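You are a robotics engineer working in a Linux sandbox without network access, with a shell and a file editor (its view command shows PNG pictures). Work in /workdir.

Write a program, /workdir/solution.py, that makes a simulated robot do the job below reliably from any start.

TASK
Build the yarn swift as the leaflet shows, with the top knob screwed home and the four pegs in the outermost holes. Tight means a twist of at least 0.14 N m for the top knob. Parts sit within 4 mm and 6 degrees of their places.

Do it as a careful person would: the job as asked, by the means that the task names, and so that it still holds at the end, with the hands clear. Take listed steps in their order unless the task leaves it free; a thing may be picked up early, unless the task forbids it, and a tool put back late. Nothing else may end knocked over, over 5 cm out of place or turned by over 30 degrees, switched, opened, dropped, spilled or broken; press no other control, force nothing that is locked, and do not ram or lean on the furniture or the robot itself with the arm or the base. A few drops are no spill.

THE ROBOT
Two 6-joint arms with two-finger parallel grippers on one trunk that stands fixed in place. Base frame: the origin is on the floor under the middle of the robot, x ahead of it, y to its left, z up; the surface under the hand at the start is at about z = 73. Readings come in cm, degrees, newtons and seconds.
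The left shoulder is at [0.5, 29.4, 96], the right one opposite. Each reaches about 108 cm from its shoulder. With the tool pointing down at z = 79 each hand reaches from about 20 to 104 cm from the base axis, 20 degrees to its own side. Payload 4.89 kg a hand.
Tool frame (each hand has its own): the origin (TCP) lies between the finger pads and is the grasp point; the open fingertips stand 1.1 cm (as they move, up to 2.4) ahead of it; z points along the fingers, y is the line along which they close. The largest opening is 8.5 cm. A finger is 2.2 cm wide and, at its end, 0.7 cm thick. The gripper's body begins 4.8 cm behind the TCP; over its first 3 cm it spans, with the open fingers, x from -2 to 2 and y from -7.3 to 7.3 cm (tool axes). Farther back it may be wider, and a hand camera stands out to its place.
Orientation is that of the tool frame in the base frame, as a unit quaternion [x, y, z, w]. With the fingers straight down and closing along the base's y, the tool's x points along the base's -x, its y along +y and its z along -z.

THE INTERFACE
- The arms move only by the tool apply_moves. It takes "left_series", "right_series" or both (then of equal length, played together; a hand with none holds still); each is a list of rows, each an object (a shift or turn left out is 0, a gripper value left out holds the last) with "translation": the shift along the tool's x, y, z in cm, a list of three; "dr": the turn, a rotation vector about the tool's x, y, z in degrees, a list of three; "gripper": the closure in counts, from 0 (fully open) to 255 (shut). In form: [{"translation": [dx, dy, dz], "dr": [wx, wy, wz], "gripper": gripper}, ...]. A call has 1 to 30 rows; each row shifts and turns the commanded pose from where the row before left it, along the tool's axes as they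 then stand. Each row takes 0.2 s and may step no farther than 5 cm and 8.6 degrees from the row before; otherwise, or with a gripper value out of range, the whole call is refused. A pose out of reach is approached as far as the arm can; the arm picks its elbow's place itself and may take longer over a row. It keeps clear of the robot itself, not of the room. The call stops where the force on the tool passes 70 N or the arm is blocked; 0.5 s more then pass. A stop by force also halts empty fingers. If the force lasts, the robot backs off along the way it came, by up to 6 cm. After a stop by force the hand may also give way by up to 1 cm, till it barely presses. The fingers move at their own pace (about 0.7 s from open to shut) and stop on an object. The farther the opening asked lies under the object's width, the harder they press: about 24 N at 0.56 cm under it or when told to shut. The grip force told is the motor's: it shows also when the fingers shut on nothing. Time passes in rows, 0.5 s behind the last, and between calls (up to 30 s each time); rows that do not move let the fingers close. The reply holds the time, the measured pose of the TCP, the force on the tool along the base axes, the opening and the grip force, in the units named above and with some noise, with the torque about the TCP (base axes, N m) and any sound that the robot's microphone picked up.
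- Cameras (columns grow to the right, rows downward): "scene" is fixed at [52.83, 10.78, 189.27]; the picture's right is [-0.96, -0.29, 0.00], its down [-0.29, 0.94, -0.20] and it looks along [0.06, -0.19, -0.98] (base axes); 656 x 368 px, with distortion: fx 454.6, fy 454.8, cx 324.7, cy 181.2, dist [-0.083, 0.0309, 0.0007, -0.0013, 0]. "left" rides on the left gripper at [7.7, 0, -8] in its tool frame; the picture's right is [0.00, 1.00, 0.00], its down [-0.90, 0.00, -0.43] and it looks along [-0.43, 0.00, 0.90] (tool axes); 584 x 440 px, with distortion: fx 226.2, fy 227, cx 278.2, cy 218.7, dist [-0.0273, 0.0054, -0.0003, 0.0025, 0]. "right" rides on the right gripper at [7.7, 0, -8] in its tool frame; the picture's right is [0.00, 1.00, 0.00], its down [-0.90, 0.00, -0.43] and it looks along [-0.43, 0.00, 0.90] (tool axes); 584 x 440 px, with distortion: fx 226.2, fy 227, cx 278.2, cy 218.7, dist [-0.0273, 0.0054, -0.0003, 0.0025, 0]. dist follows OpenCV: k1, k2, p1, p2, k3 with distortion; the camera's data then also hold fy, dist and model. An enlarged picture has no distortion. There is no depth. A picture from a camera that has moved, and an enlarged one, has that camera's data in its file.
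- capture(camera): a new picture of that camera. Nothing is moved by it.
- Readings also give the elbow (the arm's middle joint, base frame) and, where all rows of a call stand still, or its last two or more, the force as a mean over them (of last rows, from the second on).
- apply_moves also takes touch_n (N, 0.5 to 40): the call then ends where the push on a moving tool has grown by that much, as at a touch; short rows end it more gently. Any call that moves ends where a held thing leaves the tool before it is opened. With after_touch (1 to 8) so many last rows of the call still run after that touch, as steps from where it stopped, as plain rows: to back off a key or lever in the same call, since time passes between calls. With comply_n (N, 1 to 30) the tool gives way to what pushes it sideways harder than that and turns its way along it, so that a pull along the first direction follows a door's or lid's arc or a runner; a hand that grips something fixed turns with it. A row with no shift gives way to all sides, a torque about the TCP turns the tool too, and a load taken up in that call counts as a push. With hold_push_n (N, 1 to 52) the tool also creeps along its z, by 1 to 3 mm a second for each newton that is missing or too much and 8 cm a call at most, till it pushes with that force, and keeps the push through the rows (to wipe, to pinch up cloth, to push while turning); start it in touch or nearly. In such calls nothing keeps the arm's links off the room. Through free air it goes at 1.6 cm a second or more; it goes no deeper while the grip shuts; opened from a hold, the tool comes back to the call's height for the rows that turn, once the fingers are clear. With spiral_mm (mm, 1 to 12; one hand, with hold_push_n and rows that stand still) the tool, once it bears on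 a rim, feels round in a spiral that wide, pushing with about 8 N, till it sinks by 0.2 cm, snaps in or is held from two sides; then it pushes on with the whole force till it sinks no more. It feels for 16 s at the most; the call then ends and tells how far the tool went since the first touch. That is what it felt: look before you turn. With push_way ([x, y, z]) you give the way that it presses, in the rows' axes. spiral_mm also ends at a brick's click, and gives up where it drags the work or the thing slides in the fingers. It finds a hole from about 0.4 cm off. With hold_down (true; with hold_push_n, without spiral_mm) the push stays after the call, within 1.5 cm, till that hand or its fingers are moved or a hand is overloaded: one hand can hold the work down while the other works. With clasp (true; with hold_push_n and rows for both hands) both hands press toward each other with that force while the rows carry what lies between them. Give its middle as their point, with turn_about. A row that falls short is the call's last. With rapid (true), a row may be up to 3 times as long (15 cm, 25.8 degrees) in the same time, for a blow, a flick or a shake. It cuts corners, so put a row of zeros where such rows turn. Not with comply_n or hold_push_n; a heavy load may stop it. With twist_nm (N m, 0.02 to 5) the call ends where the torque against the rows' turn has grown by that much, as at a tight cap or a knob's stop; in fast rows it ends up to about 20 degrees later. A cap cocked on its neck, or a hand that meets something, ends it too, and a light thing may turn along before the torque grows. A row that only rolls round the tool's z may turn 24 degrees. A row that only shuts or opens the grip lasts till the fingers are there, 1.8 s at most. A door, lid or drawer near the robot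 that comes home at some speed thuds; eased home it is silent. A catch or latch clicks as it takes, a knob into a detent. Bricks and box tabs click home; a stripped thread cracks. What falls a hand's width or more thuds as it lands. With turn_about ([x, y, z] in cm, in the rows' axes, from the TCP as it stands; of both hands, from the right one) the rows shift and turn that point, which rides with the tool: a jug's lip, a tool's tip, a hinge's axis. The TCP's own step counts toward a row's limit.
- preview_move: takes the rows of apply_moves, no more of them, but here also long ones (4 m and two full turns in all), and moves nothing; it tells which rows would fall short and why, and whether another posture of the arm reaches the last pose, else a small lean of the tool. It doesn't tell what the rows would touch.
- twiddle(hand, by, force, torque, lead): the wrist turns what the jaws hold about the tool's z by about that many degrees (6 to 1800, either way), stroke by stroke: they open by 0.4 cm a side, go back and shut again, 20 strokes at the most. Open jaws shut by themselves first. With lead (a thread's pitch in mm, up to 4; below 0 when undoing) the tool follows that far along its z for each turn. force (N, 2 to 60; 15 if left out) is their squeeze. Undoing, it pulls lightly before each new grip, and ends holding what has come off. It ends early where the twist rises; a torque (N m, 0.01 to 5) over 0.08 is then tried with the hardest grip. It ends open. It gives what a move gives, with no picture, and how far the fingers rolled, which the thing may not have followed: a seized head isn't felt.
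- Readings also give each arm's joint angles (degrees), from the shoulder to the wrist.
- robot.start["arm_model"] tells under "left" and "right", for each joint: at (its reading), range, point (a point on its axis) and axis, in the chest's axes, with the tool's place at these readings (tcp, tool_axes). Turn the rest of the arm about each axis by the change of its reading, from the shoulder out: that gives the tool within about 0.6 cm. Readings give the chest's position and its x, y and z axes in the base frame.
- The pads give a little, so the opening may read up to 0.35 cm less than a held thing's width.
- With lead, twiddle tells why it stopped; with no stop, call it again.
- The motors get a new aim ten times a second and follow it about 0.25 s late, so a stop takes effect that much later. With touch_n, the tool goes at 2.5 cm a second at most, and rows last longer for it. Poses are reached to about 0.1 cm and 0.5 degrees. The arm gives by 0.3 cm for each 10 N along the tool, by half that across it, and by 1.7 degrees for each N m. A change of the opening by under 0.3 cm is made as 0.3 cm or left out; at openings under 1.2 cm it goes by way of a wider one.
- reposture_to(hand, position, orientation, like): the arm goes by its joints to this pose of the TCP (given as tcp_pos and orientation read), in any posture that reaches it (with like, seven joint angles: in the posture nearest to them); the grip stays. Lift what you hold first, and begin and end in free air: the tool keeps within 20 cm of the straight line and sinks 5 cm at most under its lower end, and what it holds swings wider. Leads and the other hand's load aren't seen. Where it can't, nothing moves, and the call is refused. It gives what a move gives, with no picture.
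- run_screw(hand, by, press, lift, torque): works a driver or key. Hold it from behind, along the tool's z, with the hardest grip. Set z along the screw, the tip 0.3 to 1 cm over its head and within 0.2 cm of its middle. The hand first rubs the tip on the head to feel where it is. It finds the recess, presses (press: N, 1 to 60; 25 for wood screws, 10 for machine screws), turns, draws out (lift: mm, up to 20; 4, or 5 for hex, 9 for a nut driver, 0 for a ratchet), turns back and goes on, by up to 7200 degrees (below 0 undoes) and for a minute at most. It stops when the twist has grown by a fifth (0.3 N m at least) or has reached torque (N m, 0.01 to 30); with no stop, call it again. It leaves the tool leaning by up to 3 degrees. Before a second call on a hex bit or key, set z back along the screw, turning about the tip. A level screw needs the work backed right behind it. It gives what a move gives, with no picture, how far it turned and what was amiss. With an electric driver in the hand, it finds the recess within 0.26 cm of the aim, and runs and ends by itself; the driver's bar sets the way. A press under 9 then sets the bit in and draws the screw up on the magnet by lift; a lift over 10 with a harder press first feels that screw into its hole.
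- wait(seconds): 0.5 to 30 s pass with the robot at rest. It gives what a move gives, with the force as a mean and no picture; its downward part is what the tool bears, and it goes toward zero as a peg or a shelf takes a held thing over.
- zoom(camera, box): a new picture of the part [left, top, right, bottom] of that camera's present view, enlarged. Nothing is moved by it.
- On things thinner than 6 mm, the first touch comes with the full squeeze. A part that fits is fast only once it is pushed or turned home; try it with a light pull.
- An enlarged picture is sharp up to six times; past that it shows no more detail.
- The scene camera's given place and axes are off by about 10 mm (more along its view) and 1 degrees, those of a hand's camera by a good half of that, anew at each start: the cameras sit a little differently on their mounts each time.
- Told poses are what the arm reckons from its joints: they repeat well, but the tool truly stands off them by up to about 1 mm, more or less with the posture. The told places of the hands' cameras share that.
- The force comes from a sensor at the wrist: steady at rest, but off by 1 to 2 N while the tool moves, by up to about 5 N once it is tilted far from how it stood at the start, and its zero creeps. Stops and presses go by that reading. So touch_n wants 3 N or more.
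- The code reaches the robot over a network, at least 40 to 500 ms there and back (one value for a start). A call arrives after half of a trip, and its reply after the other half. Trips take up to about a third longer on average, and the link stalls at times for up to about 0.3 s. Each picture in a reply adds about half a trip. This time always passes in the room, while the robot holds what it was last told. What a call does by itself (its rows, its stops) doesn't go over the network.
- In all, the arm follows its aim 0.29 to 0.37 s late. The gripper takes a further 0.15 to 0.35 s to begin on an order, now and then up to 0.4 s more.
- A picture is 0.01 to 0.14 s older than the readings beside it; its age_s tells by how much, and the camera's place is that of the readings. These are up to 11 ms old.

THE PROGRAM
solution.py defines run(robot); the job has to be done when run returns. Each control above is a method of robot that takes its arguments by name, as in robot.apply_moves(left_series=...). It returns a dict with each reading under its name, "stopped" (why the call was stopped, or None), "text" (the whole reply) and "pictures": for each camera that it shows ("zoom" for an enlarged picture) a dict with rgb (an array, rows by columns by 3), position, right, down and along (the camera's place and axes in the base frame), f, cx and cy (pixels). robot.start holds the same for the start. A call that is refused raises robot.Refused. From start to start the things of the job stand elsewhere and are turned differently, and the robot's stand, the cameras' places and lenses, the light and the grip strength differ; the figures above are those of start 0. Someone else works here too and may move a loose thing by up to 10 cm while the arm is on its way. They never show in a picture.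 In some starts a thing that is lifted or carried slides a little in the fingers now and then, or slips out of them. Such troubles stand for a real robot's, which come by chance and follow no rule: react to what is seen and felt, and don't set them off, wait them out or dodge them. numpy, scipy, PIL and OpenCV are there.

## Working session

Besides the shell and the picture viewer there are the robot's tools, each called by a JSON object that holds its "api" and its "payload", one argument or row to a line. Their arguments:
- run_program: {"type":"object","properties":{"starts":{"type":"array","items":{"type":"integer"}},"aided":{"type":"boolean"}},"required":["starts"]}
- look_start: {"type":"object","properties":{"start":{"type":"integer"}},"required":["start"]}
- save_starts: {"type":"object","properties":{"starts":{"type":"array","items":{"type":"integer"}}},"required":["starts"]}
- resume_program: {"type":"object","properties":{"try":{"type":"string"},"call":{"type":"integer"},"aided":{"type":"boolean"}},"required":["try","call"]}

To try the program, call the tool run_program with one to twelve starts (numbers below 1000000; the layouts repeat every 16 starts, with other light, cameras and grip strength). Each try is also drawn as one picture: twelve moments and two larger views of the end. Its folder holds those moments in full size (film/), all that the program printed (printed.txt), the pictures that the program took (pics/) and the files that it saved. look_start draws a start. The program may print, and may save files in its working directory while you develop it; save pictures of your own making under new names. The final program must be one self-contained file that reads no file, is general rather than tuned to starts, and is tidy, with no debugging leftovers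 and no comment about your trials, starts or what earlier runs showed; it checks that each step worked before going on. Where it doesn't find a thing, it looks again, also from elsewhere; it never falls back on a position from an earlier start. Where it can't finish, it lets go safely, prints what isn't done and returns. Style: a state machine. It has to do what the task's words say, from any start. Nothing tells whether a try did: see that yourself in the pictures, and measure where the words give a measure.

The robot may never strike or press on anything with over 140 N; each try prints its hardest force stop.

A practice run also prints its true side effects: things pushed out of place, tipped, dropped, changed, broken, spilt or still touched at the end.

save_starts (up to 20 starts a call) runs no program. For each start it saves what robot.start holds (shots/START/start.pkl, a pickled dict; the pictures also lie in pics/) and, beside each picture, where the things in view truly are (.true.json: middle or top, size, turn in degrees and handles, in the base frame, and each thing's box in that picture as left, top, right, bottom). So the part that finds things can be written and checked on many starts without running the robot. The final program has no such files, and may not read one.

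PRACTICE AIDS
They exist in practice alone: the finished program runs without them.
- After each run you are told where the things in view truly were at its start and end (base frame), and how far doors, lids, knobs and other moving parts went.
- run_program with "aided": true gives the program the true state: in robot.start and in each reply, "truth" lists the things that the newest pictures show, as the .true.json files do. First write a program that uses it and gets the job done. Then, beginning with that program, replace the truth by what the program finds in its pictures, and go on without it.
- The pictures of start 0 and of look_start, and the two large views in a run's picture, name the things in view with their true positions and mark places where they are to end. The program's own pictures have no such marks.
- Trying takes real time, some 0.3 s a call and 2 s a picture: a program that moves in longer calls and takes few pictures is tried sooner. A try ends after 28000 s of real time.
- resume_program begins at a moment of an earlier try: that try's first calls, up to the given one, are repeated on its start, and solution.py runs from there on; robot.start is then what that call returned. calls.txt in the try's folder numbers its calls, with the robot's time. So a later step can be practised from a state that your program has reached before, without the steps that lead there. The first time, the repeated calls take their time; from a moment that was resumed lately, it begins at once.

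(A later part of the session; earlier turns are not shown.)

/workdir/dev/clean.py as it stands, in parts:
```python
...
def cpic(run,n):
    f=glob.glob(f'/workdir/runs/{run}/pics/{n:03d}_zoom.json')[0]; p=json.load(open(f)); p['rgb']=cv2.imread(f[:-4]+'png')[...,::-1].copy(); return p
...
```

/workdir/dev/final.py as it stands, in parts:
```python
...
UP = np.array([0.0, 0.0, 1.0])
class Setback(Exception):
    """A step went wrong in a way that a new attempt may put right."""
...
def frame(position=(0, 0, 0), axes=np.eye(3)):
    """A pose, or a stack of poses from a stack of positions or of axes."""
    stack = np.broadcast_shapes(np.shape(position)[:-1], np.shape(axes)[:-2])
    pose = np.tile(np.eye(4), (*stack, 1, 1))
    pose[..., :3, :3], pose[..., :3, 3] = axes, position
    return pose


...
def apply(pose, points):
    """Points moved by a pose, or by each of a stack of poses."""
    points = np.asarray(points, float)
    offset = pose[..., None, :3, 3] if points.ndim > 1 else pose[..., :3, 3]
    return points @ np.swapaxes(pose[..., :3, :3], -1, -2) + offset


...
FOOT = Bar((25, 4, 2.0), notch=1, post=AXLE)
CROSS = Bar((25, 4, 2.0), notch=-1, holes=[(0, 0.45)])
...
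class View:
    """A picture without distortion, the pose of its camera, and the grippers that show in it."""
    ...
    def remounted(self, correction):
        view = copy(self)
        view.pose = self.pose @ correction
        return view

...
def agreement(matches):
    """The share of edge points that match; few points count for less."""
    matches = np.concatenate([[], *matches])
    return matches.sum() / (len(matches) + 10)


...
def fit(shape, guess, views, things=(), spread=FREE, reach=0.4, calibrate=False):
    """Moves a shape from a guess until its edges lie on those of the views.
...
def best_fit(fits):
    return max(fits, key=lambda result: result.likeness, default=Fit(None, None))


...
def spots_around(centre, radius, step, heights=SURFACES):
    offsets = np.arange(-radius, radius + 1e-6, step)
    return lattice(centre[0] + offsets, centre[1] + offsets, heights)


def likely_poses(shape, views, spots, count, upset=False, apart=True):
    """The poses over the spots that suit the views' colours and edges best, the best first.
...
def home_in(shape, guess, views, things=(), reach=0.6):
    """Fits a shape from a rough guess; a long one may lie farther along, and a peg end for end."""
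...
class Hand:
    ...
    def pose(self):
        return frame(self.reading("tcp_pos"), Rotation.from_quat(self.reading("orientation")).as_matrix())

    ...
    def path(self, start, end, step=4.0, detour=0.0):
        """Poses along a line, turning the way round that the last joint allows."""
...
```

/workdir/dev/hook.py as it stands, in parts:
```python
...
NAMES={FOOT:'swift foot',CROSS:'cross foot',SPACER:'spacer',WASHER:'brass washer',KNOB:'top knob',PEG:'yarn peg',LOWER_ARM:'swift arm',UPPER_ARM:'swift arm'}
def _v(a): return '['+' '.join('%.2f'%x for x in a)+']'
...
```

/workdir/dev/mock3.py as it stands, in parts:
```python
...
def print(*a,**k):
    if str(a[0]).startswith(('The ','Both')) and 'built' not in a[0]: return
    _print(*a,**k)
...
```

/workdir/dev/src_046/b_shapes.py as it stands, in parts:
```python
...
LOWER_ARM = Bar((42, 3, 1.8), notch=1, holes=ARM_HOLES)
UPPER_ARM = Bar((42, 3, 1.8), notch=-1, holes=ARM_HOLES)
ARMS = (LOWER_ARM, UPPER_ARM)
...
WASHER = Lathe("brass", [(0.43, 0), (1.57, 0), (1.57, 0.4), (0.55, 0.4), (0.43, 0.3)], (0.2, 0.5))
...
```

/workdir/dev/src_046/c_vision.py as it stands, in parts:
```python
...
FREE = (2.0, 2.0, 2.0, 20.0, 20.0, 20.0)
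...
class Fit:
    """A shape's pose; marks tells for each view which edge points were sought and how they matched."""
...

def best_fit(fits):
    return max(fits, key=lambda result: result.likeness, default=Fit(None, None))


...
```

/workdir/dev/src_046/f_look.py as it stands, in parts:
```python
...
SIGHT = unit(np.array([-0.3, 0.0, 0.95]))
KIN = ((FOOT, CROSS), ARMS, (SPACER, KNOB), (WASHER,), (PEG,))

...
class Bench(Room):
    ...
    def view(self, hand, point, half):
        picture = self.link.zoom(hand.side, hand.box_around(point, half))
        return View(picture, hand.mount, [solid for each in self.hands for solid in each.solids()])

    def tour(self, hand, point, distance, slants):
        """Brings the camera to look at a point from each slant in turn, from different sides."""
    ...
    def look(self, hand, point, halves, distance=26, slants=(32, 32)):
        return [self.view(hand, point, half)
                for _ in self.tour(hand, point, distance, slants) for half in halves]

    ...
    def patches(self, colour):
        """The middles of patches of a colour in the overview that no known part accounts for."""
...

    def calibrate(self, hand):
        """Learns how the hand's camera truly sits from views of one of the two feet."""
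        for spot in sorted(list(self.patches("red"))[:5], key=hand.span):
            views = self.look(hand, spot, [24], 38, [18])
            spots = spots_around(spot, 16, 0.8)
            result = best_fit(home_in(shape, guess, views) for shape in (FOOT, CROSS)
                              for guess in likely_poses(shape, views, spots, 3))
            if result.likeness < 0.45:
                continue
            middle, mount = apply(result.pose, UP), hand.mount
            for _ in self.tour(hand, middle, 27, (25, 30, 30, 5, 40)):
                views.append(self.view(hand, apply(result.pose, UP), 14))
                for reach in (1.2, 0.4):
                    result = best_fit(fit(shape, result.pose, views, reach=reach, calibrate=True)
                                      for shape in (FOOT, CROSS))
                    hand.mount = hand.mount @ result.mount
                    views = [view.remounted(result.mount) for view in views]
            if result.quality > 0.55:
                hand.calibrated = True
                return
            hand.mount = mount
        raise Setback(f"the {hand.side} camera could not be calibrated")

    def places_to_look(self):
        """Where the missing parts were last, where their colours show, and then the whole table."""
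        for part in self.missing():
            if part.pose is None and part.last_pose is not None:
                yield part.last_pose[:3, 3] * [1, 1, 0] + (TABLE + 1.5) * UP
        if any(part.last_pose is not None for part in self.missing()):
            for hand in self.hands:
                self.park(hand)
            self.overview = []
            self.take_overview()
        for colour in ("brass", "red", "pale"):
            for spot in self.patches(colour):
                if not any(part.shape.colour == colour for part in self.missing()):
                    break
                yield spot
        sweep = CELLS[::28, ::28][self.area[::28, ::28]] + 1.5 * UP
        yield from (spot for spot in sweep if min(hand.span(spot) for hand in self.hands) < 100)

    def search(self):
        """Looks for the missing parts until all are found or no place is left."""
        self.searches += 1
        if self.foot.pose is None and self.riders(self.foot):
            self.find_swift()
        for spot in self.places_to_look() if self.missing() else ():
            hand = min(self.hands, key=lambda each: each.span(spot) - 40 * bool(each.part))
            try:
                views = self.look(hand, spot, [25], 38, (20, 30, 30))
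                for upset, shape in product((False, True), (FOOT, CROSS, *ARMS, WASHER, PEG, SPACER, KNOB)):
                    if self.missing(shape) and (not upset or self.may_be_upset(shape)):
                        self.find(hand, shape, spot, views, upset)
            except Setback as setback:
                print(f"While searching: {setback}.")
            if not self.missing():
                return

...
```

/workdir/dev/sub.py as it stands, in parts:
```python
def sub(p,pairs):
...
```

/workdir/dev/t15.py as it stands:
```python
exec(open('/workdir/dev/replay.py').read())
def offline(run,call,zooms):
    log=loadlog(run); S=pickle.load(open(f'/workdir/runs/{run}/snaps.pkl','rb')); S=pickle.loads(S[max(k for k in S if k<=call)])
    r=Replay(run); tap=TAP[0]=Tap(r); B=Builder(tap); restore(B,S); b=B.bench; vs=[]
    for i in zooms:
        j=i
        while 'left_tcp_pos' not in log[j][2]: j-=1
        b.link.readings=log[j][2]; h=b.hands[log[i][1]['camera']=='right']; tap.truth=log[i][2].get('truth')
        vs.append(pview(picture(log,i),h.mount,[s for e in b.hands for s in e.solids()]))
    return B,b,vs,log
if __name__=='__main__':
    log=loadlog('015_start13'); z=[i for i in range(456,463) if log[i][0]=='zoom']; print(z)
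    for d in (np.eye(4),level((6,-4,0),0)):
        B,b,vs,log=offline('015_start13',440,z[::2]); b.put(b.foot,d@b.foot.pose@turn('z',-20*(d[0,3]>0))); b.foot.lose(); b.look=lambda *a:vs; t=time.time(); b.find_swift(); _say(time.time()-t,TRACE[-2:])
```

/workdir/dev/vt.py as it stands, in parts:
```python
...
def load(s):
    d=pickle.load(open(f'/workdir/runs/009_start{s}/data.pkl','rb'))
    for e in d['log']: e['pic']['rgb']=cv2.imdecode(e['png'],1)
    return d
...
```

```bash
cd /workdir && cat src/a_head.py; cat dev/clean.py dev/t41.py dev/hook.py
```

```text
"""Builds a yarn swift from its parts, in the order of its leaflet.

Every part is found by fitting the edges of its shape to enlarged pictures, is
measured again in the fingers, and is checked in its place before the next one.
Lengths are in cm, angles in degrees, and poses are 4 x 4 matrices.
"""
from collections import Counter
from contextlib import contextmanager, suppress
from copy import copy
from dataclasses import dataclass, field
from enum import Enum
from functools import cached_property, lru_cache
from itertools import islice, permutations, product

import cv2
import numpy as np
from scipy.spatial import KDTree
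from scipy.spatial.transform import Rotation

TABLE = 73.0
UP = np.array([0.0, 0.0, 1.0])


class Setback(Exception):
    """A step went wrong in a way that a new attempt may put right."""


# ---------------------------------------------------------------- geometry

inv = np.linalg.inv
norm = np.linalg.norm


def unit(v):
    return v / np.maximum(norm(v, axis=-1, keepdims=True), 1e-9)


def wrap(angle, period=360.0):
    return (angle + period / 2) % period - period / 2


def lattice(*axes):
    return np.stack(np.meshgrid(*axes, indexing="ij"), -1).reshape(-1, len(axes)).astype(float)


def frame(position=(0, 0, 0), axes=np.eye(3)):
    """A pose, or a stack of poses from a stack of positions or of axes."""
    stack = np.broadcast_shapes(np.shape(position)[:-1], np.shape(axes)[:-2])
    pose = np.tile(np.eye(4), (*stack, 1, 1))
    pose[..., :3, :3], pose[..., :3, 3] = axes, position
    return pose


def shift(x=0.0, y=0.0, z=0.0):
    return frame((x, y, z))


def turn(axis, angle):
    return frame(axes=Rotation.from_euler(axis, angle, degrees=True).as_matrix())


def apply(pose, points):
    """Points moved by a pose, or by each of a stack of poses."""
    points = np.asarray(points, float)
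    offset = pose[..., None, :3, 3] if points.ndim > 1 else pose[..., :3, 3]
    return points @ np.swapaxes(pose[..., :3, :3], -1, -2) + offset


def bearing(vector):
    return np.degrees(np.arctan2(vector[..., 1], vector[..., 0]))


def heading(pose):
    return bearing(pose[..., :3, 0])


def lean(pose):
    """The angle between a pose's z axis and the vertical."""
    return np.degrees(np.arccos(np.clip(pose[..., 2, 2], -1, 1)))


def level(position, yaw):
    return frame(position) @ turn("z", yaw)


def levelled(pose):
    return level(pose[:3, 3], heading(pose))


def gap(a, b):
    return norm(a[:3, 3] - b[:3, 3])


def tool_pose(position, yaw, pitch=0.0, roll=0.0):
    """Fingers down, camera side toward yaw; pitch swings the fingertips to that side."""
    angles = np.stack(np.broadcast_arrays(yaw, 180 + roll, pitch), -1)
    return frame(position, Rotation.from_euler("ZXY", angles, degrees=True).as_matrix())


def above(tool, height):
    """A tool pose drawn up in the plane of its pads, or one for each of several heights."""
    closing = tool[:3, 1]
    return frame(np.multiply.outer(height, unit(UP - closing[2] * closing))) @ tool


def tool_angles(pose):
    flipped = Rotation.from_matrix(pose[:3, :3] * [1, -1, -1])
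    yaw, roll, pitch = flipped.as_euler("ZXY", degrees=True)
    return np.array([yaw, -pitch, roll])


exec(open('/workdir/dev/t15.py').read().split("if __name__")[0])
import json
def cpic(run,n):
    f=glob.glob(f'/workdir/runs/{run}/pics/{n:03d}_zoom.json')[0]; p=json.load(open(f)); p['rgb']=cv2.imread(f[:-4]+'png')[...,::-1].copy(); return p
def tool_of(p): return View(p).pose@inv(CAMERA)
exec(open('/workdir/dev/clean.py').read())
run='046_start184'
for ns in ([15,18,20,23,26,29],[32,35,37,41,44,47]):
    mount=frame(); views=[View(cpic(run,ns[0]))]; v=views[0]
    ray=v.pose[:3,:3]@np.array([*((v.size/2-v.centre)/v.focal),1]); spot=v.pose[:3,3]+ray*(74.5-v.pose[2,3])/ray[2]
    spots=spots_around(spot,16,.8)
    for sh in (FOOT,CROSS,*ARMS):
        r=best_fit(home_in(sh,g,views) for g in likely_poses(sh,views,spots,3)); print(NAMES[sh],'%.2f %.2f'%(r.quality,r.likeness),r.pose is not None and _v(r.pose[:3,3]))
    result=best_fit(home_in(sh,g,views) for sh in (FOOT,CROSS) for g in likely_poses(sh,views,spots,3))
    for n in ns[1:]:
        views.append(View(cpic(run,n),mount))
        for reach in (1.2,.4):
            result=best_fit(fit(sh,result.pose,views,reach=reach,calibrate=True) for sh in (FOOT,CROSS)); mount=mount@result.mount; views=[v.remounted(result.mount) for v in views]
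        print(n,NAMES[result.shape],'%.2f %.2f'%(result.quality,result.likeness),_v(result.pose[:3,3]),_v(mount[:3,3]))


# ---- DEV HOOK
import pickle, time, traceback
TRACE=[]; TAP=[None]
def _pack(r):
    r=dict(r)
    if r.get('pictures'): r['pictures']={k:dict(p,rgb=cv2.imencode('.png',np.ascontiguousarray(p['rgb']))[1]) for k,p in r['pictures'].items()}
    return r
class Tap:
    def __init__(s,robot):
        s.robot=robot; s.start=robot.start; s.Refused=robot.Refused; s.log=[('start',{},_pack(robot.start))]; s.truth=robot.start.get('truth'); s.t=0
    def __getattr__(s,name):
        def call(**k):
            try: r=getattr(s.robot,name)(**k)
            except s.robot.Refused as e: s.log.append((name,k,{'refused':str(e)})); raise
            s.log.append((name,k,_pack(r))); s.t=r.get('t',s.t)
            if r.get('pictures'): s.truth=r.get('truth')
            if r.get('stopped') or 'touch_n' in k or name=='twiddle':
                h=k.get('hand') or ('left' if 'left_series' in k else 'right')
                T('   %s %s z%.2f F%s w%.2f %s'%(name[:5],h[0],r[h+'_tcp_pos'][2],r[h+'_contact_force'],r[h+'_grip_width'],(r['stopped'] or '')[:40]))
            return r
        return call
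def T(x): TRACE.append('%4d %5.0f %s'%(len(TAP[0].log)-1,TAP[0].t,x))
NAMES={FOOT:'swift foot',CROSS:'cross foot',SPACER:'spacer',WASHER:'brass washer',KNOB:'top knob',PEG:'yarn peg',LOWER_ARM:'swift arm',UPPER_ARM:'swift arm'}
def _v(a): return '['+' '.join('%.2f'%x for x in a)+']'
def _err(shape,pose):
    if pose is None: return 'None'
    c=apply(pose,UP*(3.6 if shape is FOOT else .9 if shape is CROSS else shape.height/2)); out='at %s y%.0f l%.1f'%(_v(c),heading(pose),lean(pose))
    ts=[t for t in TAP[0].truth or [] if t['name']==NAMES[shape.upright]]
    if ts:
        t=min(ts,key=lambda t:norm(c-t['centre'])); out+=' E%s tl%d'%(_v(c-t['centre']),t['tilt'])
        if isinstance(shape,Bar): out+=' dy%.1f'%wrap(heading(pose)-t['yaw'],180)
    return out
def _wrap(cls,name,after):
    f=getattr(cls,name)
    def g(s,*a,**k):
        try: r=f(s,*a,**k)
        except Setback as e: T(' ! %s: %s'%(name,e)); raise
        x=after(s,r,*a,**k)
        if x: T(x)
        return r
    setattr(cls,name,g)
for _s in State:
    if _s is not State.DONE: _wrap(Builder,_s.value,lambda s,r,_s=_s:None if _s is State.CHOOSE else '%s %s -> %s'%(_s.name,s.part.name,r.name))
_wrap(Bench,'refit',lambda s,r,part,*a,**k:'  refit %s q%.2f %s'%(part.name[:6],r.quality,_err(part.shape,part.pose)))
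_wrap(Bench,'refit_hold',lambda s,r,hand,*a,**k:'  hold %s q%.2f %s in %s'%(hand.part.name[:6],r.quality,_err(hand.part.shape,hand.part.pose),_v(hand.hold[:3,3])))
LASTTIP=['']
_wrap(Bench,'refit_hold',lambda s,r,hand,*a,**k:LASTTIP.__setitem__(0,LASTTIP[0].split('|')[-1]+'|'+_v(hand.part.offset()[:3,3])) if hand.part.shape is PEG and hand.part.base.pose is not None else None)
_wrap(Bench,'identify',lambda s,r,hand,rough,*a:'  ident %s q%.2f %s; left %d'%(NAMES[rough.shape],rough.likeness,_err(rough.shape,rough.pose),len(s.missing())))
_wrap(Bench,'calibrate',lambda s,r,hand:'  calib %s %s %s'%(hand.side,_v(hand.mount[:3,3]),_v(Rotation.from_matrix(hand.mount[:3,:3]).as_rotvec(degrees=True))))
_wrap(Bench,'take',lambda s,r,g,*a:'  took %s %s ang %s w%.2f'%(g.part.name[:6],g.hand.side,_v(tool_angles(g.hand.pose)),g.hand.reading('grip_width')))
_wrap(Bench,'inspect',lambda s,r,hand,part:(lambda r:'  offset %s %s l%.1f y%.1f %s'%(part.name[:6],_v(r[:3,3]),lean(r),heading(r),_err(part.shape,part.pose)))(part.offset()))
_wrap(Room,'meeting',lambda s,r,g:'  meet %s %s ang %s -> q%d'%(g.side,_v(r[0][:3,3]),_v(tool_angles(r[0])),r[1].quarters))
_wrap(Builder,'once_square',lambda s,r,*a:'  drift %.1f'%-s.angle)
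_wrap(Builder,'stick',lambda s,r:'  stick %s tip %s'%(r,LASTTIP[0]))
_wrap(Builder,'move_both',lambda s,r,*a:'   both F %s z %s'%(_v([h.reading('contact_force')[2] for h in s.bench.hands]),_v([h.pose[2,3] for h in s.bench.hands])))
_wrap(Builder,'plan_tighten',lambda s,r:'  tighten %s %.1f helper %.1f'%(r[0].hand.side,r[0].cost,r[1].cost))
SNAPS={}; RESUME=None
SHAPES=dict(LEAFLET=LEAFLET,WALL=WALL,COLLAR=COLLAR,STAND=STAND)
def snap(B):
    b=B.bench; ix=lambda p:None if p is None else b.parts.index(p)
    return dict(parts=[{k:v for k,v in vars(p).items() if k not in('shape','base','seat','entry','name')}|{'q':p.shape.quarters} for p in b.parts],site=B.chosen_site,thin=1,
      hands=[(h.mount,h.calibrated,ix(h.part),h.hold) for h in b.hands],fixtures=[([k for k,v in SHAPES.items() if v is sh][0],P) for sh,P in b.fixtures],
      table=b.table,area=b.area,bare=b.bare,hand=B.hand and b.hands.index(B.hand),readings={k:v for k,v in b.link.readings.items() if k not in('pictures','text','truth','arm_model')},
      lens={k:(dict(p,rgb=None),p['rgb'].shape) for k,p in b.link.robot.start['pictures'].items()})
def restore(B,S):
    b=B.bench
    for p,d in zip(b.parts,S['parts']): vars(p).update(d); p.shape=rolled(p.shape,d.get('q',0))
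    for p in b.parts[:2]*(not S.get('thin')):
        for k in ('pose','last_pose'):
            if getattr(p,k) is not None: setattr(p,k,shift(z=.2)@getattr(p,k))
    B.chosen_site=S.get('site',b.foot.pose if b.foot.placed else None)
    for h,(m,c,i,hold) in zip(b.hands,S['hands']): h.mount,h.calibrated,h.part,h.hold=m,c,None if i is None else b.parts[i],hold
    b.fixtures=[(SHAPES[k],P) for k,P in S['fixtures']]; b.table,b.bare,b.area,b.searches=S['table'],S['bare'],S.get('area',cv2.dilate(S['table'].astype(np.uint8),np.ones((15,15),np.uint8))>0),1; B.hand=None if S['hand'] is None else b.hands[S['hand']]
    B.survey=lambda: State.CHOOSE
    if globals().get('SEATYAW'): b.arm.seat=b.arm.seat@turn('z',SEATYAW)
    if globals().get('PREP'): b.link.call('wait',seconds=.5); exec(PREP,globals(),dict(b=b,B=B))
    if globals().get('LOSE'): b.parts[LOSE].lose()
_choose=Builder.choose
def _snapping(s):
    SNAPS[len(TAP[0].log)-1]=pickle.dumps(snap(s))
    u=globals().get('UNTIL')
    if u and all(p.placed and (p.fast or p.shape is not KNOB or u==6) for p in s.bench.parts[:u+1]): return State.DONE
    return _choose(s)
Builder.choose=_snapping
def run(robot):
    tap=TAP[0]=Tap(robot); t0=time.process_time(); S=RESUME and pickle.loads(RESUME)
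    if S: tap.start=dict(S['readings'],pictures={k:dict(p,rgb=np.zeros(sh,np.uint8)) for k,(p,sh) in S['lens'].items()}); tap.log[0]=('resume',S,_pack(tap.start))
    B=TAP[1:]=[Builder(tap)]; B[0].PATIENCE=globals().get('PAT',B[0].PATIENCE)
    if S: restore(B[0],S)
    try: B[0].run()
    except Exception as e:
        if type(e).__name__!='EndOfLog': print(traceback.format_exc()[-700:]); T(traceback.format_exc())
    finally:
        print('t %.0f calls %d cpu %.0f'%(tap.t,len(tap.log),time.process_time()-t0))
        if type(robot).__name__!='Replay':
            open('trace.txt','w').write('\n'.join(TRACE)+'\n'); pickle.dump(SNAPS,open('snaps.pkl','wb'))
            for i in range(0,len(tap.log),125): pickle.dump(tap.log[i:i+125],open('log%02d.pkl'%(i//125),'wb'))
_say=print
def print(*a):
    T('> '+str(a[0]))
    if not str(a[0]).startswith(('The ','Both')) or 'built' in a[0]: _say(*a)
```

```bash
cd /workdir && head -60 runs/046_start184/calls.txt | cut -c1-150; ls runs/046_start184/pics | head -40; cat runs/046_start184/pics/015_zoom.json; ls runs | wc -l; du -sh runs; df -h /workdir | tail -1
```

```text
1 0.2 s zoom
2 0.7 s zoom
3 1.1 s zoom
4 3.1 s apply_moves
5 7.0 s apply_moves
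6 9.3 s apply_moves
7 11.8 s apply_moves
8 12.2 s zoom
9 12.6 s zoom
10 13.1 s zoom
11 20.5 s apply_moves
12 20.8 s zoom
13 26.2 s apply_moves
14 26.6 s zoom
15 30.6 s apply_moves
16 30.9 s zoom
17 36.0 s apply_moves
18 36.4 s zoom
19 42.5 s apply_moves
20 42.8 s zoom
21 50.7 s apply_moves
22 51.0 s zoom
23 56.8 s apply_moves
24 57.0 s zoom
25 62.1 s apply_moves
26 62.5 s zoom
27 67.1 s apply_moves
28 67.4 s zoom
29 74.8 s apply_moves
30 75.2 s zoom
31 80.2 s apply_moves
32 80.6 s zoom
33 87.6 s apply_moves
34 87.8 s zoom
35 94.9 s apply_moves
36 98.4 s apply_moves
37 98.7 s zoom
38 103.8 s apply_moves
39 104.3 s zoom
40 108.9 s apply_moves
41 109.2 s zoom
42 114.0 s apply_moves
43 114.3 s zoom
44 120.2 s apply_moves
45 120.6 s zoom
46 126.1 s apply_moves
47 126.5 s zoom
48 130.7 s apply_moves
49 131.0 s zoom
50 135.8 s apply_moves
51 136.2 s zoom
52 140.0 s apply_moves
53 140.3 s zoom
54 148.6 s apply_moves
55 148.9 s zoom
56 153.2 s apply_moves
57 153.5 s zoom
58 165.1 s apply_moves
59 165.4 s zoom
60 169.7 s apply_moves
000_left.json
000_left.png
000_right.json
000_right.png
000_scene.json
000_scene.png
001_zoom.json
001_zoom.png
002_zoom.json
002_zoom.png
003_zoom.json
003_zoom.png
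009_zoom.json
009_zoom.png
011_zoom.json
011_zoom.png
012_zoom.json
012_zoom.png
015_zoom.json
015_zoom.png
018_zoom.json
018_zoom.png
020_zoom.json
020_zoom.png
023_zoom.json
023_zoom.png
026_zoom.json
026_zoom.png
029_zoom.json
029_zoom.png
032_zoom.json
032_zoom.png
035_zoom.json
035_zoom.png
037_zoom.json
037_zoom.png
041_zoom.json
041_zoom.png
044_zoom.json
044_zoom.png
{"position": [73.21, 38.59, 110.83], "right": [0.8663, 0.4995, 0.0056], "down": [0.4486, -0.783, 0.431], "along": [0.2196, -0.3709, -0.9024], "f": 336.4, "cx": 296.3, "cy": 271.6, "age_s": 0.094}140
13G	runs
/dev/vda        252G   15G   67G  18% /
```

```bash
cd /workdir && cat > dev/t43.py <<'EOF'
exec(open('/workdir/dev/clean.py').read())
import sys,os,pickle
def spot_of(v):
    ray=v.pose[:3,:3]@np.array([*((v.size/2-v.centre)/v.focal),1]); return v.pose[:3,3]+ray*(74.5-v.pose[2,3])/ray[2]
out=[]
for run in sys.argv[2:]:
    run=os.path.basename(run)
    ns=sorted(int(os.path.basename(f).split('_')[0]) for f in glob.glob(f'/workdir/runs/{run}/pics/*_zoom.json'))[6:]
    done=0
    while done<2 and len(ns)>6:
        first=ns.pop(0); mount=frame(); views=[View(cpic(run,first))]
        spots=spots_around(spot_of(views[0]),16,.8)
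        result=best_fit(home_in(sh,g,views) for sh in (FOOT,CROSS) for g in likely_poses(sh,views,spots,3))
        if result.likeness<.45: print(run,first,'skip'); continue
        p0=result.pose; l0=result.likeness; seq=[first]
        for _ in range(5):
            n=ns.pop(0); seq.append(n); views.append(View(cpic(run,n),mount))
            for reach in (1.2,.4):
                result=best_fit(fit(sh,result.pose,views,reach=reach,calibrate=True) for sh in (FOOT,CROSS)); mount=mount@result.mount; views=[v.remounted(result.mount) for v in views]
        print(run,'LR'[done],first,NAMES[result.shape][:5],'l0 %.2f q %.2f %.2f'%(l0,result.quality,result.likeness),'z0 %.2f z %.2f'%(p0[2,3],result.pose[2,3]),_v(mount[:3,3]),'per view',' '.join('%.2f'%agreement([m]) for _,m in result.marks),flush=True)
        out.append((run,seq,result.quality,mount))
        done+=result.quality>.55
pickle.dump(out,open(sys.argv[1],'wb'))
EOF
(python dev/t43.py dev/cal_a.pkl runs/046_* runs/047_* > dev/cal_a.txt 2>&1 &  python dev/t43.py dev/cal_b.pkl runs/035_* runs/032_start1[0-2]* > dev/cal_b.txt 2>&1; wait); cat dev/cal_a.txt dev/cal_b.txt | cut -c5-
```

```text
start176 L 14 cross l0 0.53 q 0.69 0.68 z0 73.49 z 74.01 [-0.72 -0.20 -0.50] per view 0.58 0.71 0.71 0.79 0.52 0.73
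start176 R 31 cross l0 0.67 q 0.74 0.74 z0 72.63 z 74.03 [-0.29 -0.12 -0.50] per view 0.62 0.80 0.68 0.72 0.78 0.72
start177 L 15 cross l0 0.51 q 0.34 0.33 z0 71.88 z 66.95 [2.39 -3.99 1.20] per view 0.53 0.54 0.16 0.18 0.47 0.19
start177 L 31 cross l0 0.61 q 0.36 0.34 z0 65.85 z 69.72 [-1.09 1.33 -3.02] per view 0.47 0.39 0.30 0.20 0.47 0.32
start177 L 46 swift l0 0.62 q 0.75 0.71 z0 72.60 z 73.11 [-0.56 -0.51 -0.81] per view 0.63 0.76 0.78 0.77 0.68 0.82
start177 R 63 cross l0 0.61 q 0.76 0.75 z0 74.21 z 73.93 [0.15 -0.54 0.43] per view 0.61 0.84 0.67 0.79 0.81 0.74
start178 L 15 cross l0 0.60 q 0.72 0.74 z0 73.30 z 73.99 [0.14 0.03 -0.24] per view 0.62 0.72 0.72 0.71 0.68 0.81
start178 R 34 cross l0 0.58 q 0.74 0.72 z0 74.62 z 74.02 [-0.20 -0.07 0.70] per view 0.62 0.76 0.77 0.69 0.78 0.70
start179 L 15 cross l0 0.57 q 0.72 0.73 z0 72.81 z 74.00 [-0.12 0.53 -0.69] per view 0.60 0.71 0.70 0.72 0.72 0.81
start179 R 33 cross l0 0.65 q 0.73 0.70 z0 75.75 z 74.00 [-0.30 -0.44 1.53] per view 0.62 0.70 0.74 0.70 0.78 0.73
start180 L 14 swift l0 0.71 q 0.73 0.68 z0 73.94 z 73.24 [0.48 0.71 -0.33] per view 0.60 0.77 0.72 0.76 0.70 0.77
start180 R 32 cross l0 0.71 q 0.75 0.73 z0 74.35 z 73.98 [-0.08 0.19 0.09] per view 0.70 0.81 0.82 0.67 0.75 0.65
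start181 L 15 swift l0 0.61 q 0.72 0.67 z0 75.78 z 73.17 [0.09 -0.44 -0.28] per view 0.70 0.69 0.73 0.71 0.64 0.75
start181 R 32 swift l0 0.69 q 0.69 0.63 z0 73.18 z 73.23 [0.11 0.18 -0.04] per view 0.75 0.70 0.37 0.53 0.77 0.61
start183 L 15 cross l0 0.60 q 0.41 0.37 z0 76.83 z 77.19 [0.32 2.84 -0.02] per view 0.69 0.62 0.36 0.19 0.35 0.24
start183 L 33 swift l0 0.65 q 0.77 0.72 z0 72.19 z 73.17 [-0.16 0.71 -0.67] per view 0.70 0.76 0.72 0.76 0.80 0.84
start183 R 51 cross l0 0.49 q 0.68 0.66 z0 74.82 z 73.91 [-0.42 -0.11 -0.23] per view 0.60 0.80 0.59 0.65 0.60 0.72
start184 L 15 cross l0 0.58 q 0.30 0.29 z0 78.37 z 75.89 [1.59 0.47 -0.54] per view 0.48 0.45 0.21 0.26 0.24 0.16
start184 L 32 cross l0 0.73 q 0.56 0.52 z0 75.05 z 75.36 [0.04 1.33 -0.04] per view 0.68 0.66 0.41 0.60 0.33 0.53
start184 R 51 cross l0 0.62 q 0.75 0.76 z0 73.58 z 74.03 [0.14 0.25 -0.42] per view 0.69 0.84 0.73 0.70 0.80 0.64
start187 L 15 swift l0 0.73 q 0.74 0.68 z0 73.09 z 73.20 [0.03 0.10 -0.51] per view 0.69 0.77 0.71 0.71 0.75 0.74
start187 R 32 cross l0 0.65 q 0.71 0.67 z0 74.23 z 73.99 [0.00 0.36 0.13] per view 0.54 0.76 0.78 0.67 0.71 0.70
start188 L 14 cross l0 0.59 q 0.34 0.32 z0 77.89 z 76.86 [-0.14 -0.84 1.14] per view 0.54 0.46 0.23 0.20 0.49 0.17
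start188 L 31 swift l0 0.63 q 0.74 0.68 z0 73.35 z 73.15 [-0.35 0.43 0.31] per view 0.68 0.73 0.73 0.79 0.71 0.74
start188 R 48 cross l0 0.58 q 0.77 0.74 z0 72.82 z 73.71 [-0.17 0.70 -0.73] per view 0.64 0.80 0.76 0.79 0.76 0.73
start190 L 15 cross l0 0.76 q 0.80 0.78 z0 73.75 z 73.83 [-0.13 -0.03 -0.36] per view 0.76 0.75 0.80 0.81 0.71 0.83
start190 R 33 cross l0 0.64 q 0.74 0.69 z0 72.74 z 73.82 [0.15 0.23 0.97] per view 0.66 0.78 0.66 0.75 0.80 0.70
start191 L 14 swift l0 0.64 q 0.74 0.68 z0 74.69 z 73.20 [0.35 -0.04 1.61] per view 0.67 0.72 0.70 0.73 0.77 0.79
start191 R 31 cross l0 0.61 q 0.79 0.75 z0 73.77 z 74.01 [-0.19 0.38 -0.15] per view 0.70 0.86 0.87 0.75 0.67 0.82
start184 L 15 cross l0 0.62 q 0.28 0.28 z0 78.39 z 74.39 [3.58 0.34 -0.58] per view 0.41 0.43 0.21 0.32 0.17 0.14
start184 L 32 cross l0 0.72 q 0.75 0.74 z0 75.02 z 73.87 [-0.38 -0.11 1.08] per view 0.66 0.66 0.69 0.83 0.77 0.77
start184 R 50 cross l0 0.59 q 0.74 0.74 z0 73.60 z 73.98 [0.13 0.15 -0.39] per view 0.67 0.84 0.69 0.70 0.81 0.65
start191 L 14 swift l0 0.64 q 0.75 0.68 z0 74.69 z 73.21 [0.31 0.02 1.61] per view 0.68 0.74 0.72 0.72 0.76 0.78
start191 R 31 cross l0 0.60 q 0.79 0.75 z0 73.78 z 74.01 [-0.20 0.40 -0.16] per view 0.70 0.87 0.87 0.76 0.67 0.81
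start160 L 15 cross l0 0.54 q 0.70 0.69 z0 74.17 z 73.99 [0.53 -0.55 -0.13] per view 0.58 0.73 0.71 0.76 0.54 0.75
start160 R 33 cross l0 0.72 q 0.73 0.72 z0 73.44 z 74.03 [0.34 0.24 0.65] per view 0.62 0.78 0.68 0.72 0.72 0.72
start161 L 15 cross l0 0.53 q 0.39 0.36 z0 71.23 z 73.15 [0.09 0.71 -3.39] per view 0.42 0.60 0.14 0.17 0.52 0.44
start161 L 32 swift l0 0.61 q 0.72 0.66 z0 74.23 z 73.17 [0.20 0.82 1.52] per view 0.68 0.72 0.70 0.69 0.69 0.79
start161 R 49 cross l0 0.57 q 0.71 0.70 z0 74.61 z 74.01 [0.11 -0.60 0.09] per view 0.62 0.75 0.67 0.77 0.76 0.61
start162 L 15 cross l0 0.65 q 0.67 0.67 z0 73.01 z 74.03 [-0.18 -0.28 0.13] per view 0.57 0.66 0.63 0.64 0.70 0.76
start162 R 33 cross l0 0.64 q 0.72 0.70 z0 73.73 z 74.05 [-0.04 -0.08 0.47] per view 0.60 0.77 0.74 0.69 0.75 0.69
start163 L 15 cross l0 0.57 q 0.69 0.68 z0 72.35 z 73.99 [-0.04 0.49 -1.34] per view 0.62 0.69 0.64 0.66 0.68 0.81
start163 R 31 swift l0 0.70 q 0.72 0.66 z0 72.32 z 73.13 [-0.03 0.45 -1.24] per view 0.75 0.66 0.68 0.77 0.67 0.70
start164 L 15 swift l0 0.63 q 0.72 0.67 z0 74.17 z 73.20 [0.25 0.15 -0.82] per view 0.58 0.73 0.72 0.73 0.71 0.76
start164 R 33 swift l0 0.74 q 0.79 0.73 z0 72.83 z 73.23 [-0.10 0.33 -0.30] per view 0.78 0.74 0.83 0.74 0.74 0.82
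start165 L 15 swift l0 0.58 q 0.72 0.66 z0 74.07 z 73.29 [0.30 -0.88 0.43] per view 0.64 0.71 0.74 0.68 0.66 0.78
start165 R 32 swift l0 0.74 q 0.76 0.71 z0 73.13 z 73.22 [-0.30 0.08 0.06] per view 0.78 0.67 0.77 0.74 0.74 0.78
start166 L 15 cross l0 0.62 q 0.62 0.65 z0 73.18 z 74.12 [-0.51 0.05 0.53] per view 0.62 0.56 0.54
start166 R 32 swift l0 0.65 q 0.74 0.70 z0 73.79 z 73.16 [-0.17 -0.75 0.43] per view 0.66 0.74 0.74 0.75 0.73 0.77
start167 L 15 cross l0 0.56 q 0.31 0.30 z0 79.22 z 80.28 [-0.46 0.33 -0.89] per view 0.58 0.45 0.20 0.20 0.22 0.13
start167 L 33 swift l0 0.61 q 0.71 0.65 z0 74.56 z 73.24 [-0.43 0.60 0.97] per view 0.59 0.70 0.72 0.72 0.69 0.78
start167 R 52 cross l0 0.71 q 0.74 0.72 z0 72.20 z 73.96 [0.40 -0.52 -0.43] per view 0.76 0.83 0.69 0.63 0.62 0.81
start168 L 15 cross l0 0.58 q 0.36 0.35 z0 76.72 z 72.94 [-1.63 1.01 -0.64] per view 0.52 0.26 0.42 0.62 0.15 0.15
start168 L 32 cross l0 0.72 q 0.71 0.70 z0 73.22 z 74.15 [0.03 0.61 -0.95] per view 0.65 0.70 0.63 0.79 0.74 0.70
start168 R 51 cross l0 0.57 q 0.70 0.68 z0 72.76 z 74.01 [-0.45 0.08 -1.27] per view 0.63 0.82 0.57 0.68 0.80 0.63
start169 L 15 cross l0 0.45 q 0.25 0.23 z0 77.53 z 76.46 [-0.63 -2.60 2.08] per view 0.43 0.69 0.09 0.06 0.37 0.10
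start169 L 32 swift l0 0.65 q 0.75 0.69 z0 73.35 z 73.27 [-0.44 0.39 0.36] per view 0.69 0.80 0.74 0.76 0.71 0.77
start169 R 49 cross l0 0.65 q 0.72 0.69 z0 75.17 z 74.03 [-0.75 0.06 0.39] per view 0.61 0.72 0.66 0.77 0.74 0.70
start170 L 15 swift l0 0.63 q 0.69 0.64 z0 73.79 z 73.12 [-0.01 0.14 0.58] per view 0.64 0.69 0.68 0.69 0.69 0.68
start170 R 32 cross l0 0.63 q 0.67 0.64 z0 73.83 z 73.94 [0.35 -0.14 -0.94] per view 0.55 0.71 0.66 0.72 0.60 0.69
start173 L 15 swift l0 0.66 q 0.77 0.72 z0 72.81 z 73.20 [-0.34 -0.10 -0.45] per view 0.70 0.77 0.74 0.72 0.75 0.87
start173 R 33 cross l0 0.63 q 0.79 0.76 z0 74.35 z 74.02 [-0.56 0.44 0.43] per view 0.75 0.86 0.82 0.78 0.75 0.70
start128 L 14 cross l0 0.57 q 0.65 0.63 z0 73.95 z 74.02 [0.38 0.10 0.42] per view 0.54 0.63 0.63 0.63 0.63 0.78
start128 R 31 cross l0 0.71 q 0.70 0.68 z0 73.38 z 74.00 [-0.16 -0.38 0.29] per view 0.59 0.75 0.66 0.65 0.72 0.72
start129 15 skip
start129 18 skip
start129 L 20 cross l0 0.56 q 0.23 0.23 z0 73.76 z 70.16 [-1.91 -2.02 -2.04] per view 0.22 0.48 0.18 0.14 0.26 0.11
start129 L 37 swift l0 0.65 q 0.66 0.62 z0 72.28 z 73.18 [0.07 0.90 -0.31] per view 0.66 0.74 0.71 0.73 0.75 0.32
start129 R 55 cross l0 0.74 q 0.75 0.75 z0 73.81 z 74.02 [-0.16 0.19 1.21] per view 0.70 0.76 0.71 0.81 0.76 0.67
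```

```bash
cd /workdir && grep -n "def grounded" -A6 src/*.py && grep -n "def box_around" -A14 src/d_hand.py && grep -n "^FOOT\|^CROSS\|^LOWER_ARM\|^UPPER_ARM" -A2 src/b_shapes.py && cat > dev/t44.py <<'EOF'
exec(open('/workdir/dev/clean.py').read())
import sys,pickle,time
def spot_of(v):
    ray=v.pose[:3,:3]@np.array([*((v.size/2-v.centre)/v.focal),1]); return v.pose[:3,3]+ray*(74.5-v.pose[2,3])/ray[2]
def fit_mount(shape,pose,mount,views):
    for reach in (1.2,1.2,.4):
        r=fit(shape,pose,[v.remounted(mount) for v in views],reach=reach,calibrate=True); pose,mount=r.pose,mount@r.mount
    r.mount=mount; return r
seqs=pickle.load(open('dev/cal_a.pkl','rb'))+pickle.load(open('dev/cal_b.pkl','rb'))
for run,seq,q,m in [s for s in seqs if s[2]<.7][int(sys.argv[1])::2]:
    views=[View(cpic(run,n)) for n in seq]; t0=time.time()
    spots=spots_around(spot_of(views[0]),16,.8)
    result=best_fit(home_in(sh,g,views[:1]) for sh in (FOOT,CROSS) for g in likely_poses(sh,views[:1],spots,3))
    spots=spots_around(spot_of(views[-1]),4,.8)
    rs=[fit_mount(sh,g,frame(),views) for sh in (FOOT,CROSS) for g in likely_poses(sh,views,spots,1)]
    print(run[4:],seq[0],'old %.2f'%q,_v(m[:3,3]),'|',' '.join('%s %.2f z%.1f %s'%(NAMES[r.shape][:5],r.quality,r.pose[2,3],_v(r.mount[:3,3])) for r in rs),'%.0fs'%(time.time()-t0),flush=True)
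EOF
(python dev/t44.py 0 > dev/o0.txt 2>&1 & python dev/t44.py 1 > dev/o1.txt 2>&1; wait); cat dev/o0.txt dev/o1.txt
```

```text
src/e_plan.py:76:def grounded(foot):
src/e_plan.py-77-    """A pose of the foot, stood on the table on its pads."""
src/e_plan.py-78-    return level((*foot[:2, 3], TABLE + 0.2), heading(foot))
src/e_plan.py-79-
src/e_plan.py-80-
src/e_plan.py-81-def spins(shape):
src/e_plan.py-82-    """The turns about its axis that leave a shape as it was."""
216:    def box_around(self, point, half):
217-        """The part of the camera's picture that reaches half cm above and below a point."""
218-        lens = self.link.robot.start["pictures"][self.side]
219-        size = np.array(lens["rgb"].shape[1::-1])
220-        local = apply(inv(self.pose @ CAMERA @ self.mount), point)
221-        scale = lens["f"] / max(local[2], 1.0)
222-        extent = size * np.clip(2 * half * scale / size[1], 1 / 6, 1)
223-        corner = np.clip((lens["cx"], lens["cy"]) + scale * local[:2] - extent / 2, 0, size - extent)
224-        return [int(value) for value in (*corner, *(corner + extent))]
225-
226-
257:FOOT = Bar((25, 4, 2.0), notch=1, post=AXLE)
258:CROSS = Bar((25, 4, 2.0), notch=-1, holes=[(0, 0.45)])
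259:LOWER_ARM = Bar((42, 3, 1.8), notch=1, holes=ARM_HOLES)
260:UPPER_ARM = Bar((42, 3, 1.8), notch=-1, holes=ARM_HOLES)
261-ARMS = (LOWER_ARM, UPPER_ARM)
262-SPACER = Lathe("pale", [(0.45, 0), (1.7, 0), (1.7, 2.2), (0.57, 2.2), (0.45, 2.1)], (1.4, 0.9))
start176 14 old 0.69 [-0.72 -0.20 -0.50] | swift 0.48 z74.0 [-0.72 -0.25 -0.45] cross 0.69 z74.0 [-0.72 -0.21 -0.50] 11s
start177 31 old 0.36 [-1.09 1.33 -3.02] | swift 0.30 z74.9 [0.36 0.63 -1.38] cross 0.30 z73.8 [0.88 -1.10 -0.04] 8s
start183 15 old 0.41 [0.32 2.84 -0.02] | swift 0.28 z74.2 [0.78 2.15 -2.40] cross 0.35 z74.1 [-0.68 4.12 -2.26] 11s
start184 15 old 0.30 [1.59 0.47 -0.54] | swift 0.25 z73.8 [-1.45 0.06 -0.18] cross 0.20 z73.8 [0.61 0.43 -0.03] 13s
start188 14 old 0.34 [-0.14 -0.84 1.14] | swift 0.28 z73.8 [0.11 1.57 -1.23] cross 0.33 z73.5 [1.10 3.15 -1.36] 7s
start160 15 old 0.70 [0.53 -0.55 -0.13] | swift 0.49 z73.9 [0.49 -0.62 -0.09] cross 0.70 z74.0 [0.53 -0.55 -0.13] 9s
start162 15 old 0.67 [-0.18 -0.28 0.13] | swift 0.48 z74.1 [-0.22 -0.26 0.09] cross 0.67 z74.0 [-0.18 -0.28 0.13] 9s
start166 15 old 0.62 [-0.51 0.05 0.53] | swift 0.73 z73.1 [-0.80 0.31 0.73] cross 0.70 z73.2 [-0.81 0.32 0.73] 10s
start168 15 old 0.36 [-1.63 1.01 -0.64] | swift 0.14 z73.8 [-0.03 -1.00 0.68] cross 0.15 z72.9 [0.53 0.22 -0.91] 10s
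start169 15 old 0.25 [-0.63 -2.60 2.08] | swift 0.17 z72.7 [0.12 -0.78 -0.34] cross 0.35 z72.8 [-0.26 0.15 -1.33] 11s
start170 32 old 0.67 [0.35 -0.14 -0.94] | swift 0.48 z74.0 [0.28 -0.13 -0.98] cross 0.67 z73.9 [0.35 -0.14 -0.94] 9s
start128 31 old 0.70 [-0.16 -0.38 0.29] | swift 0.50 z74.1 [-0.09 -0.31 0.21] cross 0.70 z74.0 [-0.16 -0.38 0.29] 6s
start129 37 old 0.66 [0.07 0.90 -0.31] |  3s
start177 15 old 0.34 [2.39 -3.99 1.20] | swift 0.28 z73.9 [-0.33 -0.60 -0.64] cross 0.41 z74.1 [-0.40 -0.38 -1.15] 8s
start181 32 old 0.69 [0.11 0.18 -0.04] | swift 0.51 z73.9 [0.09 0.12 0.06] cross 0.73 z73.9 [0.07 0.10 0.07] 10s
start183 51 old 0.68 [-0.42 -0.11 -0.23] | swift 0.50 z73.9 [-0.39 -0.13 -0.23] cross 0.68 z73.9 [-0.42 -0.11 -0.23] 9s
start184 32 old 0.56 [0.04 1.33 -0.04] | swift 0.53 z73.9 [-0.41 -0.16 1.06] cross 0.74 z73.9 [-0.40 -0.13 1.09] 11s
start184 15 old 0.28 [3.58 0.34 -0.58] | swift 0.30 z74.4 [0.43 1.15 -1.05] cross 0.36 z74.0 [0.67 0.71 -1.31] 11s
start161 15 old 0.39 [0.09 0.71 -3.39] | swift 0.27 z74.8 [-0.05 2.18 -2.00] cross 0.33 z73.4 [0.18 0.93 -0.66] 7s
start163 15 old 0.69 [-0.04 0.49 -1.34] | swift 0.50 z74.0 [-0.06 0.46 -1.40] cross 0.69 z74.0 [-0.04 0.49 -1.33] 7s
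start167 15 old 0.31 [-0.46 0.33 -0.89] | swift 0.34 z74.2 [-0.27 2.76 -2.04] cross 0.34 z74.6 [-0.53 4.77 -3.20] 7s
start168 51 old 0.70 [-0.45 0.08 -1.27] | swift 0.49 z74.1 [-0.45 0.13 -1.31] cross 0.70 z74.0 [-0.45 0.08 -1.27] 9s
start170 15 old 0.69 [-0.01 0.14 0.58] | swift 0.69 z73.1 [-0.01 0.14 0.58] cross 0.71 z73.2 [-0.03 0.20 0.56] 9s
start128 14 old 0.65 [0.38 0.10 0.42] | swift 0.47 z74.0 [0.31 0.02 0.43] cross 0.65 z74.0 [0.38 0.10 0.42] 10s
start129 20 old 0.23 [-1.91 -2.02 -2.04] |  5s
```

```bash
cd /workdir && grep -n "(FOOT, CROSS)\|FOOT, CROSS" src/*.py; python - <<'EOF'
import sys; sys.path.insert(0,'dev')
from sub import sub
sub('src/b_shapes.py',[("ARMS = (LOWER_ARM, UPPER_ARM)\n","FEET, ARMS = (FOOT, CROSS), (LOWER_ARM, UPPER_ARM)\n")])
sub('src/c_vision.py',[('''def best_fit(fits):
''','''def fit_mount(guess, views):
    """Improves a fit together with its correction of the views' common camera mount."""
    for reach in (1.2, 1.2, 0.4):
        mount = guess.mount
        guess = fit(guess.shape, guess.pose, [view.remounted(mount) for view in views], (), FREE, reach, True)
        guess.mount = mount @ guess.mount
    return guess


def best_fit(fits):
''')])
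s=open('src/f_look.py').read()
a=s.index("    def calibrate(self, hand):"); b=s.index("    def places_to_look")
s=s[:a]+'''    def circle_foot(self, hand, spot):
        """Fits one of the two feet near a spot, and the camera's mount, to views from all round."""
        views = self.look(hand, spot, [24], 38, [18])
        result = best_fit(home_in(shape, guess, views) for shape in FEET
                          for guess in likely_poses(shape, views, spots_around(spot, 16, 0.8), 3))
        if result.likeness < 0.45:
            return []
        middle = apply(result.pose, UP)
        for _ in self.tour(hand, middle, 27, (25, 30, 30, 5, 40)):
            views.append(self.view(hand, apply(result.pose, UP), 14))
            result = best_fit(fit_mount(Fit(shape, result.pose, result.mount), views) for shape in FEET)
        return [result] + [fit_mount(Fit(shape, guess), views) for shape in FEET
                           for guess in likely_poses(shape, views, spots_around(middle, 4, 0.8), 1)]

    def calibrate(self, hand):
        """Learns how the hand's camera truly sits."""
        best = best_fit([])
        for spot in sorted(list(self.patches("red"))[:5], key=hand.span):
            if best.quality < 0.63:
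                best = best_fit([best, *self.circle_foot(hand, spot)])
        if best.quality < 0.55:
            raise Setback(f"the {hand.side} camera could not be calibrated")
        hand.mount, hand.calibrated = hand.mount @ best.mount, True

'''+s[b:]
s=s.replace("KIN = ((FOOT, CROSS), ARMS,","KIN = (FEET, ARMS,").replace("(FOOT, CROSS, *ARMS, WASHER","(*FEET, *ARMS, WASHER")
open('src/f_look.py','w').write(s)
EOF
dev/mk.sh; cat dev/t15.py | head -40
```

```text
src/f_look.py:4:KIN = ((FOOT, CROSS), ARMS, (SPACER, KNOB), (WASHER,), (PEG,))
src/f_look.py:127:            result = best_fit(home_in(shape, guess, views) for shape in (FOOT, CROSS)
src/f_look.py:136:                                      for shape in (FOOT, CROSS))
src/f_look.py:172:                for upset, shape in product((False, True), (FOOT, CROSS, *ARMS, WASHER, PEG, SPACER, KNOB)):
exec(open('/workdir/dev/replay.py').read())
def offline(run,call,zooms):
    log=loadlog(run); S=pickle.load(open(f'/workdir/runs/{run}/snaps.pkl','rb')); S=pickle.loads(S[max(k for k in S if k<=call)])
    r=Replay(run); tap=TAP[0]=Tap(r); B=Builder(tap); restore(B,S); b=B.bench; vs=[]
    for i in zooms:
        j=i
        while 'left_tcp_pos' not in log[j][2]: j-=1
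        b.link.readings=log[j][2]; h=b.hands[log[i][1]['camera']=='right']; tap.truth=log[i][2].get('truth')
        vs.append(pview(picture(log,i),h.mount,[s for e in b.hands for s in e.solids()]))
    return B,b,vs,log
if __name__=='__main__':
    log=loadlog('015_start13'); z=[i for i in range(456,463) if log[i][0]=='zoom']; print(z)
    for d in (np.eye(4),level((6,-4,0),0)):
        B,b,vs,log=offline('015_start13',440,z[::2]); b.put(b.foot,d@b.foot.pose@turn('z',-20*(d[0,3]>0))); b.foot.lose(); b.look=lambda *a:vs; t=time.time(); b.find_swift(); _say(time.time()-t,TRACE[-2:])
```

```bash
cd /workdir && cat dev/t42.py; awk '$1>=300 && $1<=330' runs/047_start191/trace.txt | cut -c1-170
```

```text
import glob,re,numpy as np
# relative error held part vs base at each alignment, from traces
for f in sorted(glob.glob('/workdir/runs/0[2-9]*/trace.txt')):
    L=open(f).read().split('\n')
    for a,b in zip(L,L[1:]):
        if ' hold ' in a and ' refit ' in b and 'E[' in a and 'E[' in b and a[:4]==b[:4]:
            e=[np.array(re.search(r'E\[([^\]]*)\]',x).group(1).split(),float) for x in (a,b)]
            d=np.linalg.norm((e[0]-e[1])[:2]); print(a.split()[3],'%.2f'%d,f.split('/')[3],a[:4],a.split('q')[1][:4],b.split('q')[1][:4],e[0],e[1])
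 301   564   hold upper  q0.76 at [92.77 17.98 79.47] y123 l0.8 E[-0.03 0.08 -0.03] tl180 dy-0.4 in [4.38 -0.06 2.59]
 301   564 PICK upper arm -> PLACE
 304   569   hold upper  q0.72 at [63.53 -7.80 84.51] y101 l0.2 E[0.03 0.00 0.01] tl179 dy-0.3 in [4.41 -0.03 2.58]
 304   569   refit lower  q0.73 at [63.46 -7.79 78.68] y-170 l0.1 E[0.06 0.01 -0.02] tl0 dy-0.6
 306   569   hold upper  q0.72 at [63.53 -7.81 84.51] y101 l0.2 E[0.03 -0.01 0.01] tl179 dy-0.3 in [4.42 -0.03 2.58]
 306   569   refit lower  q0.73 at [63.45 -7.79 78.68] y-170 l0.2 E[0.05 0.01 -0.02] tl0 dy-0.6
 309   572   hold upper  q0.75 at [63.40 -7.82 82.20] y100 l0.2 E[0.00 0.08 0.00] tl179 dy-0.7 in [4.39 -0.05 2.56]
 309   572   refit lower  q0.67 at [63.06 -7.80 78.62] y-170 l4.7 E[-0.34 0.00 -0.08] tl0 dy-1.1
 312   574   hold upper  q0.75 at [63.05 -7.92 82.15] y100 l0.1 E[0.05 0.08 0.05] tl179 dy-0.2 in [4.38 -0.04 2.55]
 312   574   refit lower  q0.60 at [63.22 -7.82 78.67] y-170 l1.3 E[-0.18 -0.02 -0.03] tl0 dy-0.9
 315   576   hold upper  q0.76 at [63.16 -7.88 82.16] y100 l0.4 E[-0.04 0.02 -0.04] tl179 dy-0.7 in [4.41 -0.01 2.55]
 315   576   refit lower  q0.74 at [63.42 -7.80 78.67] y-170 l0.3 E[0.02 0.00 -0.03] tl0 dy-0.5
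 317   581    apply l z80.33 F[-0.7, -0.2, 1.3] w2.99 stopped in row 13 (left hand): the force
 319   585 PLACE upper arm -> CHECK
 325   592   refit lower  q0.78 at [63.49 -7.81 78.73] y-170 l0.3 E[0.09 -0.01 0.03] tl0 dy-0.6
 325   592   offset upper  [0.01 0.01 -0.00] l0.8 y-0.2 at [63.46 -7.81 78.73] y100 l0.7 E[0.06 -0.01 0.03] tl0 dy89.3
 325   592 > The upper arm is on.
 325   592 CHECK upper arm -> CHOOSE
 325   592 > t 592 calls 326 cpu 83
```

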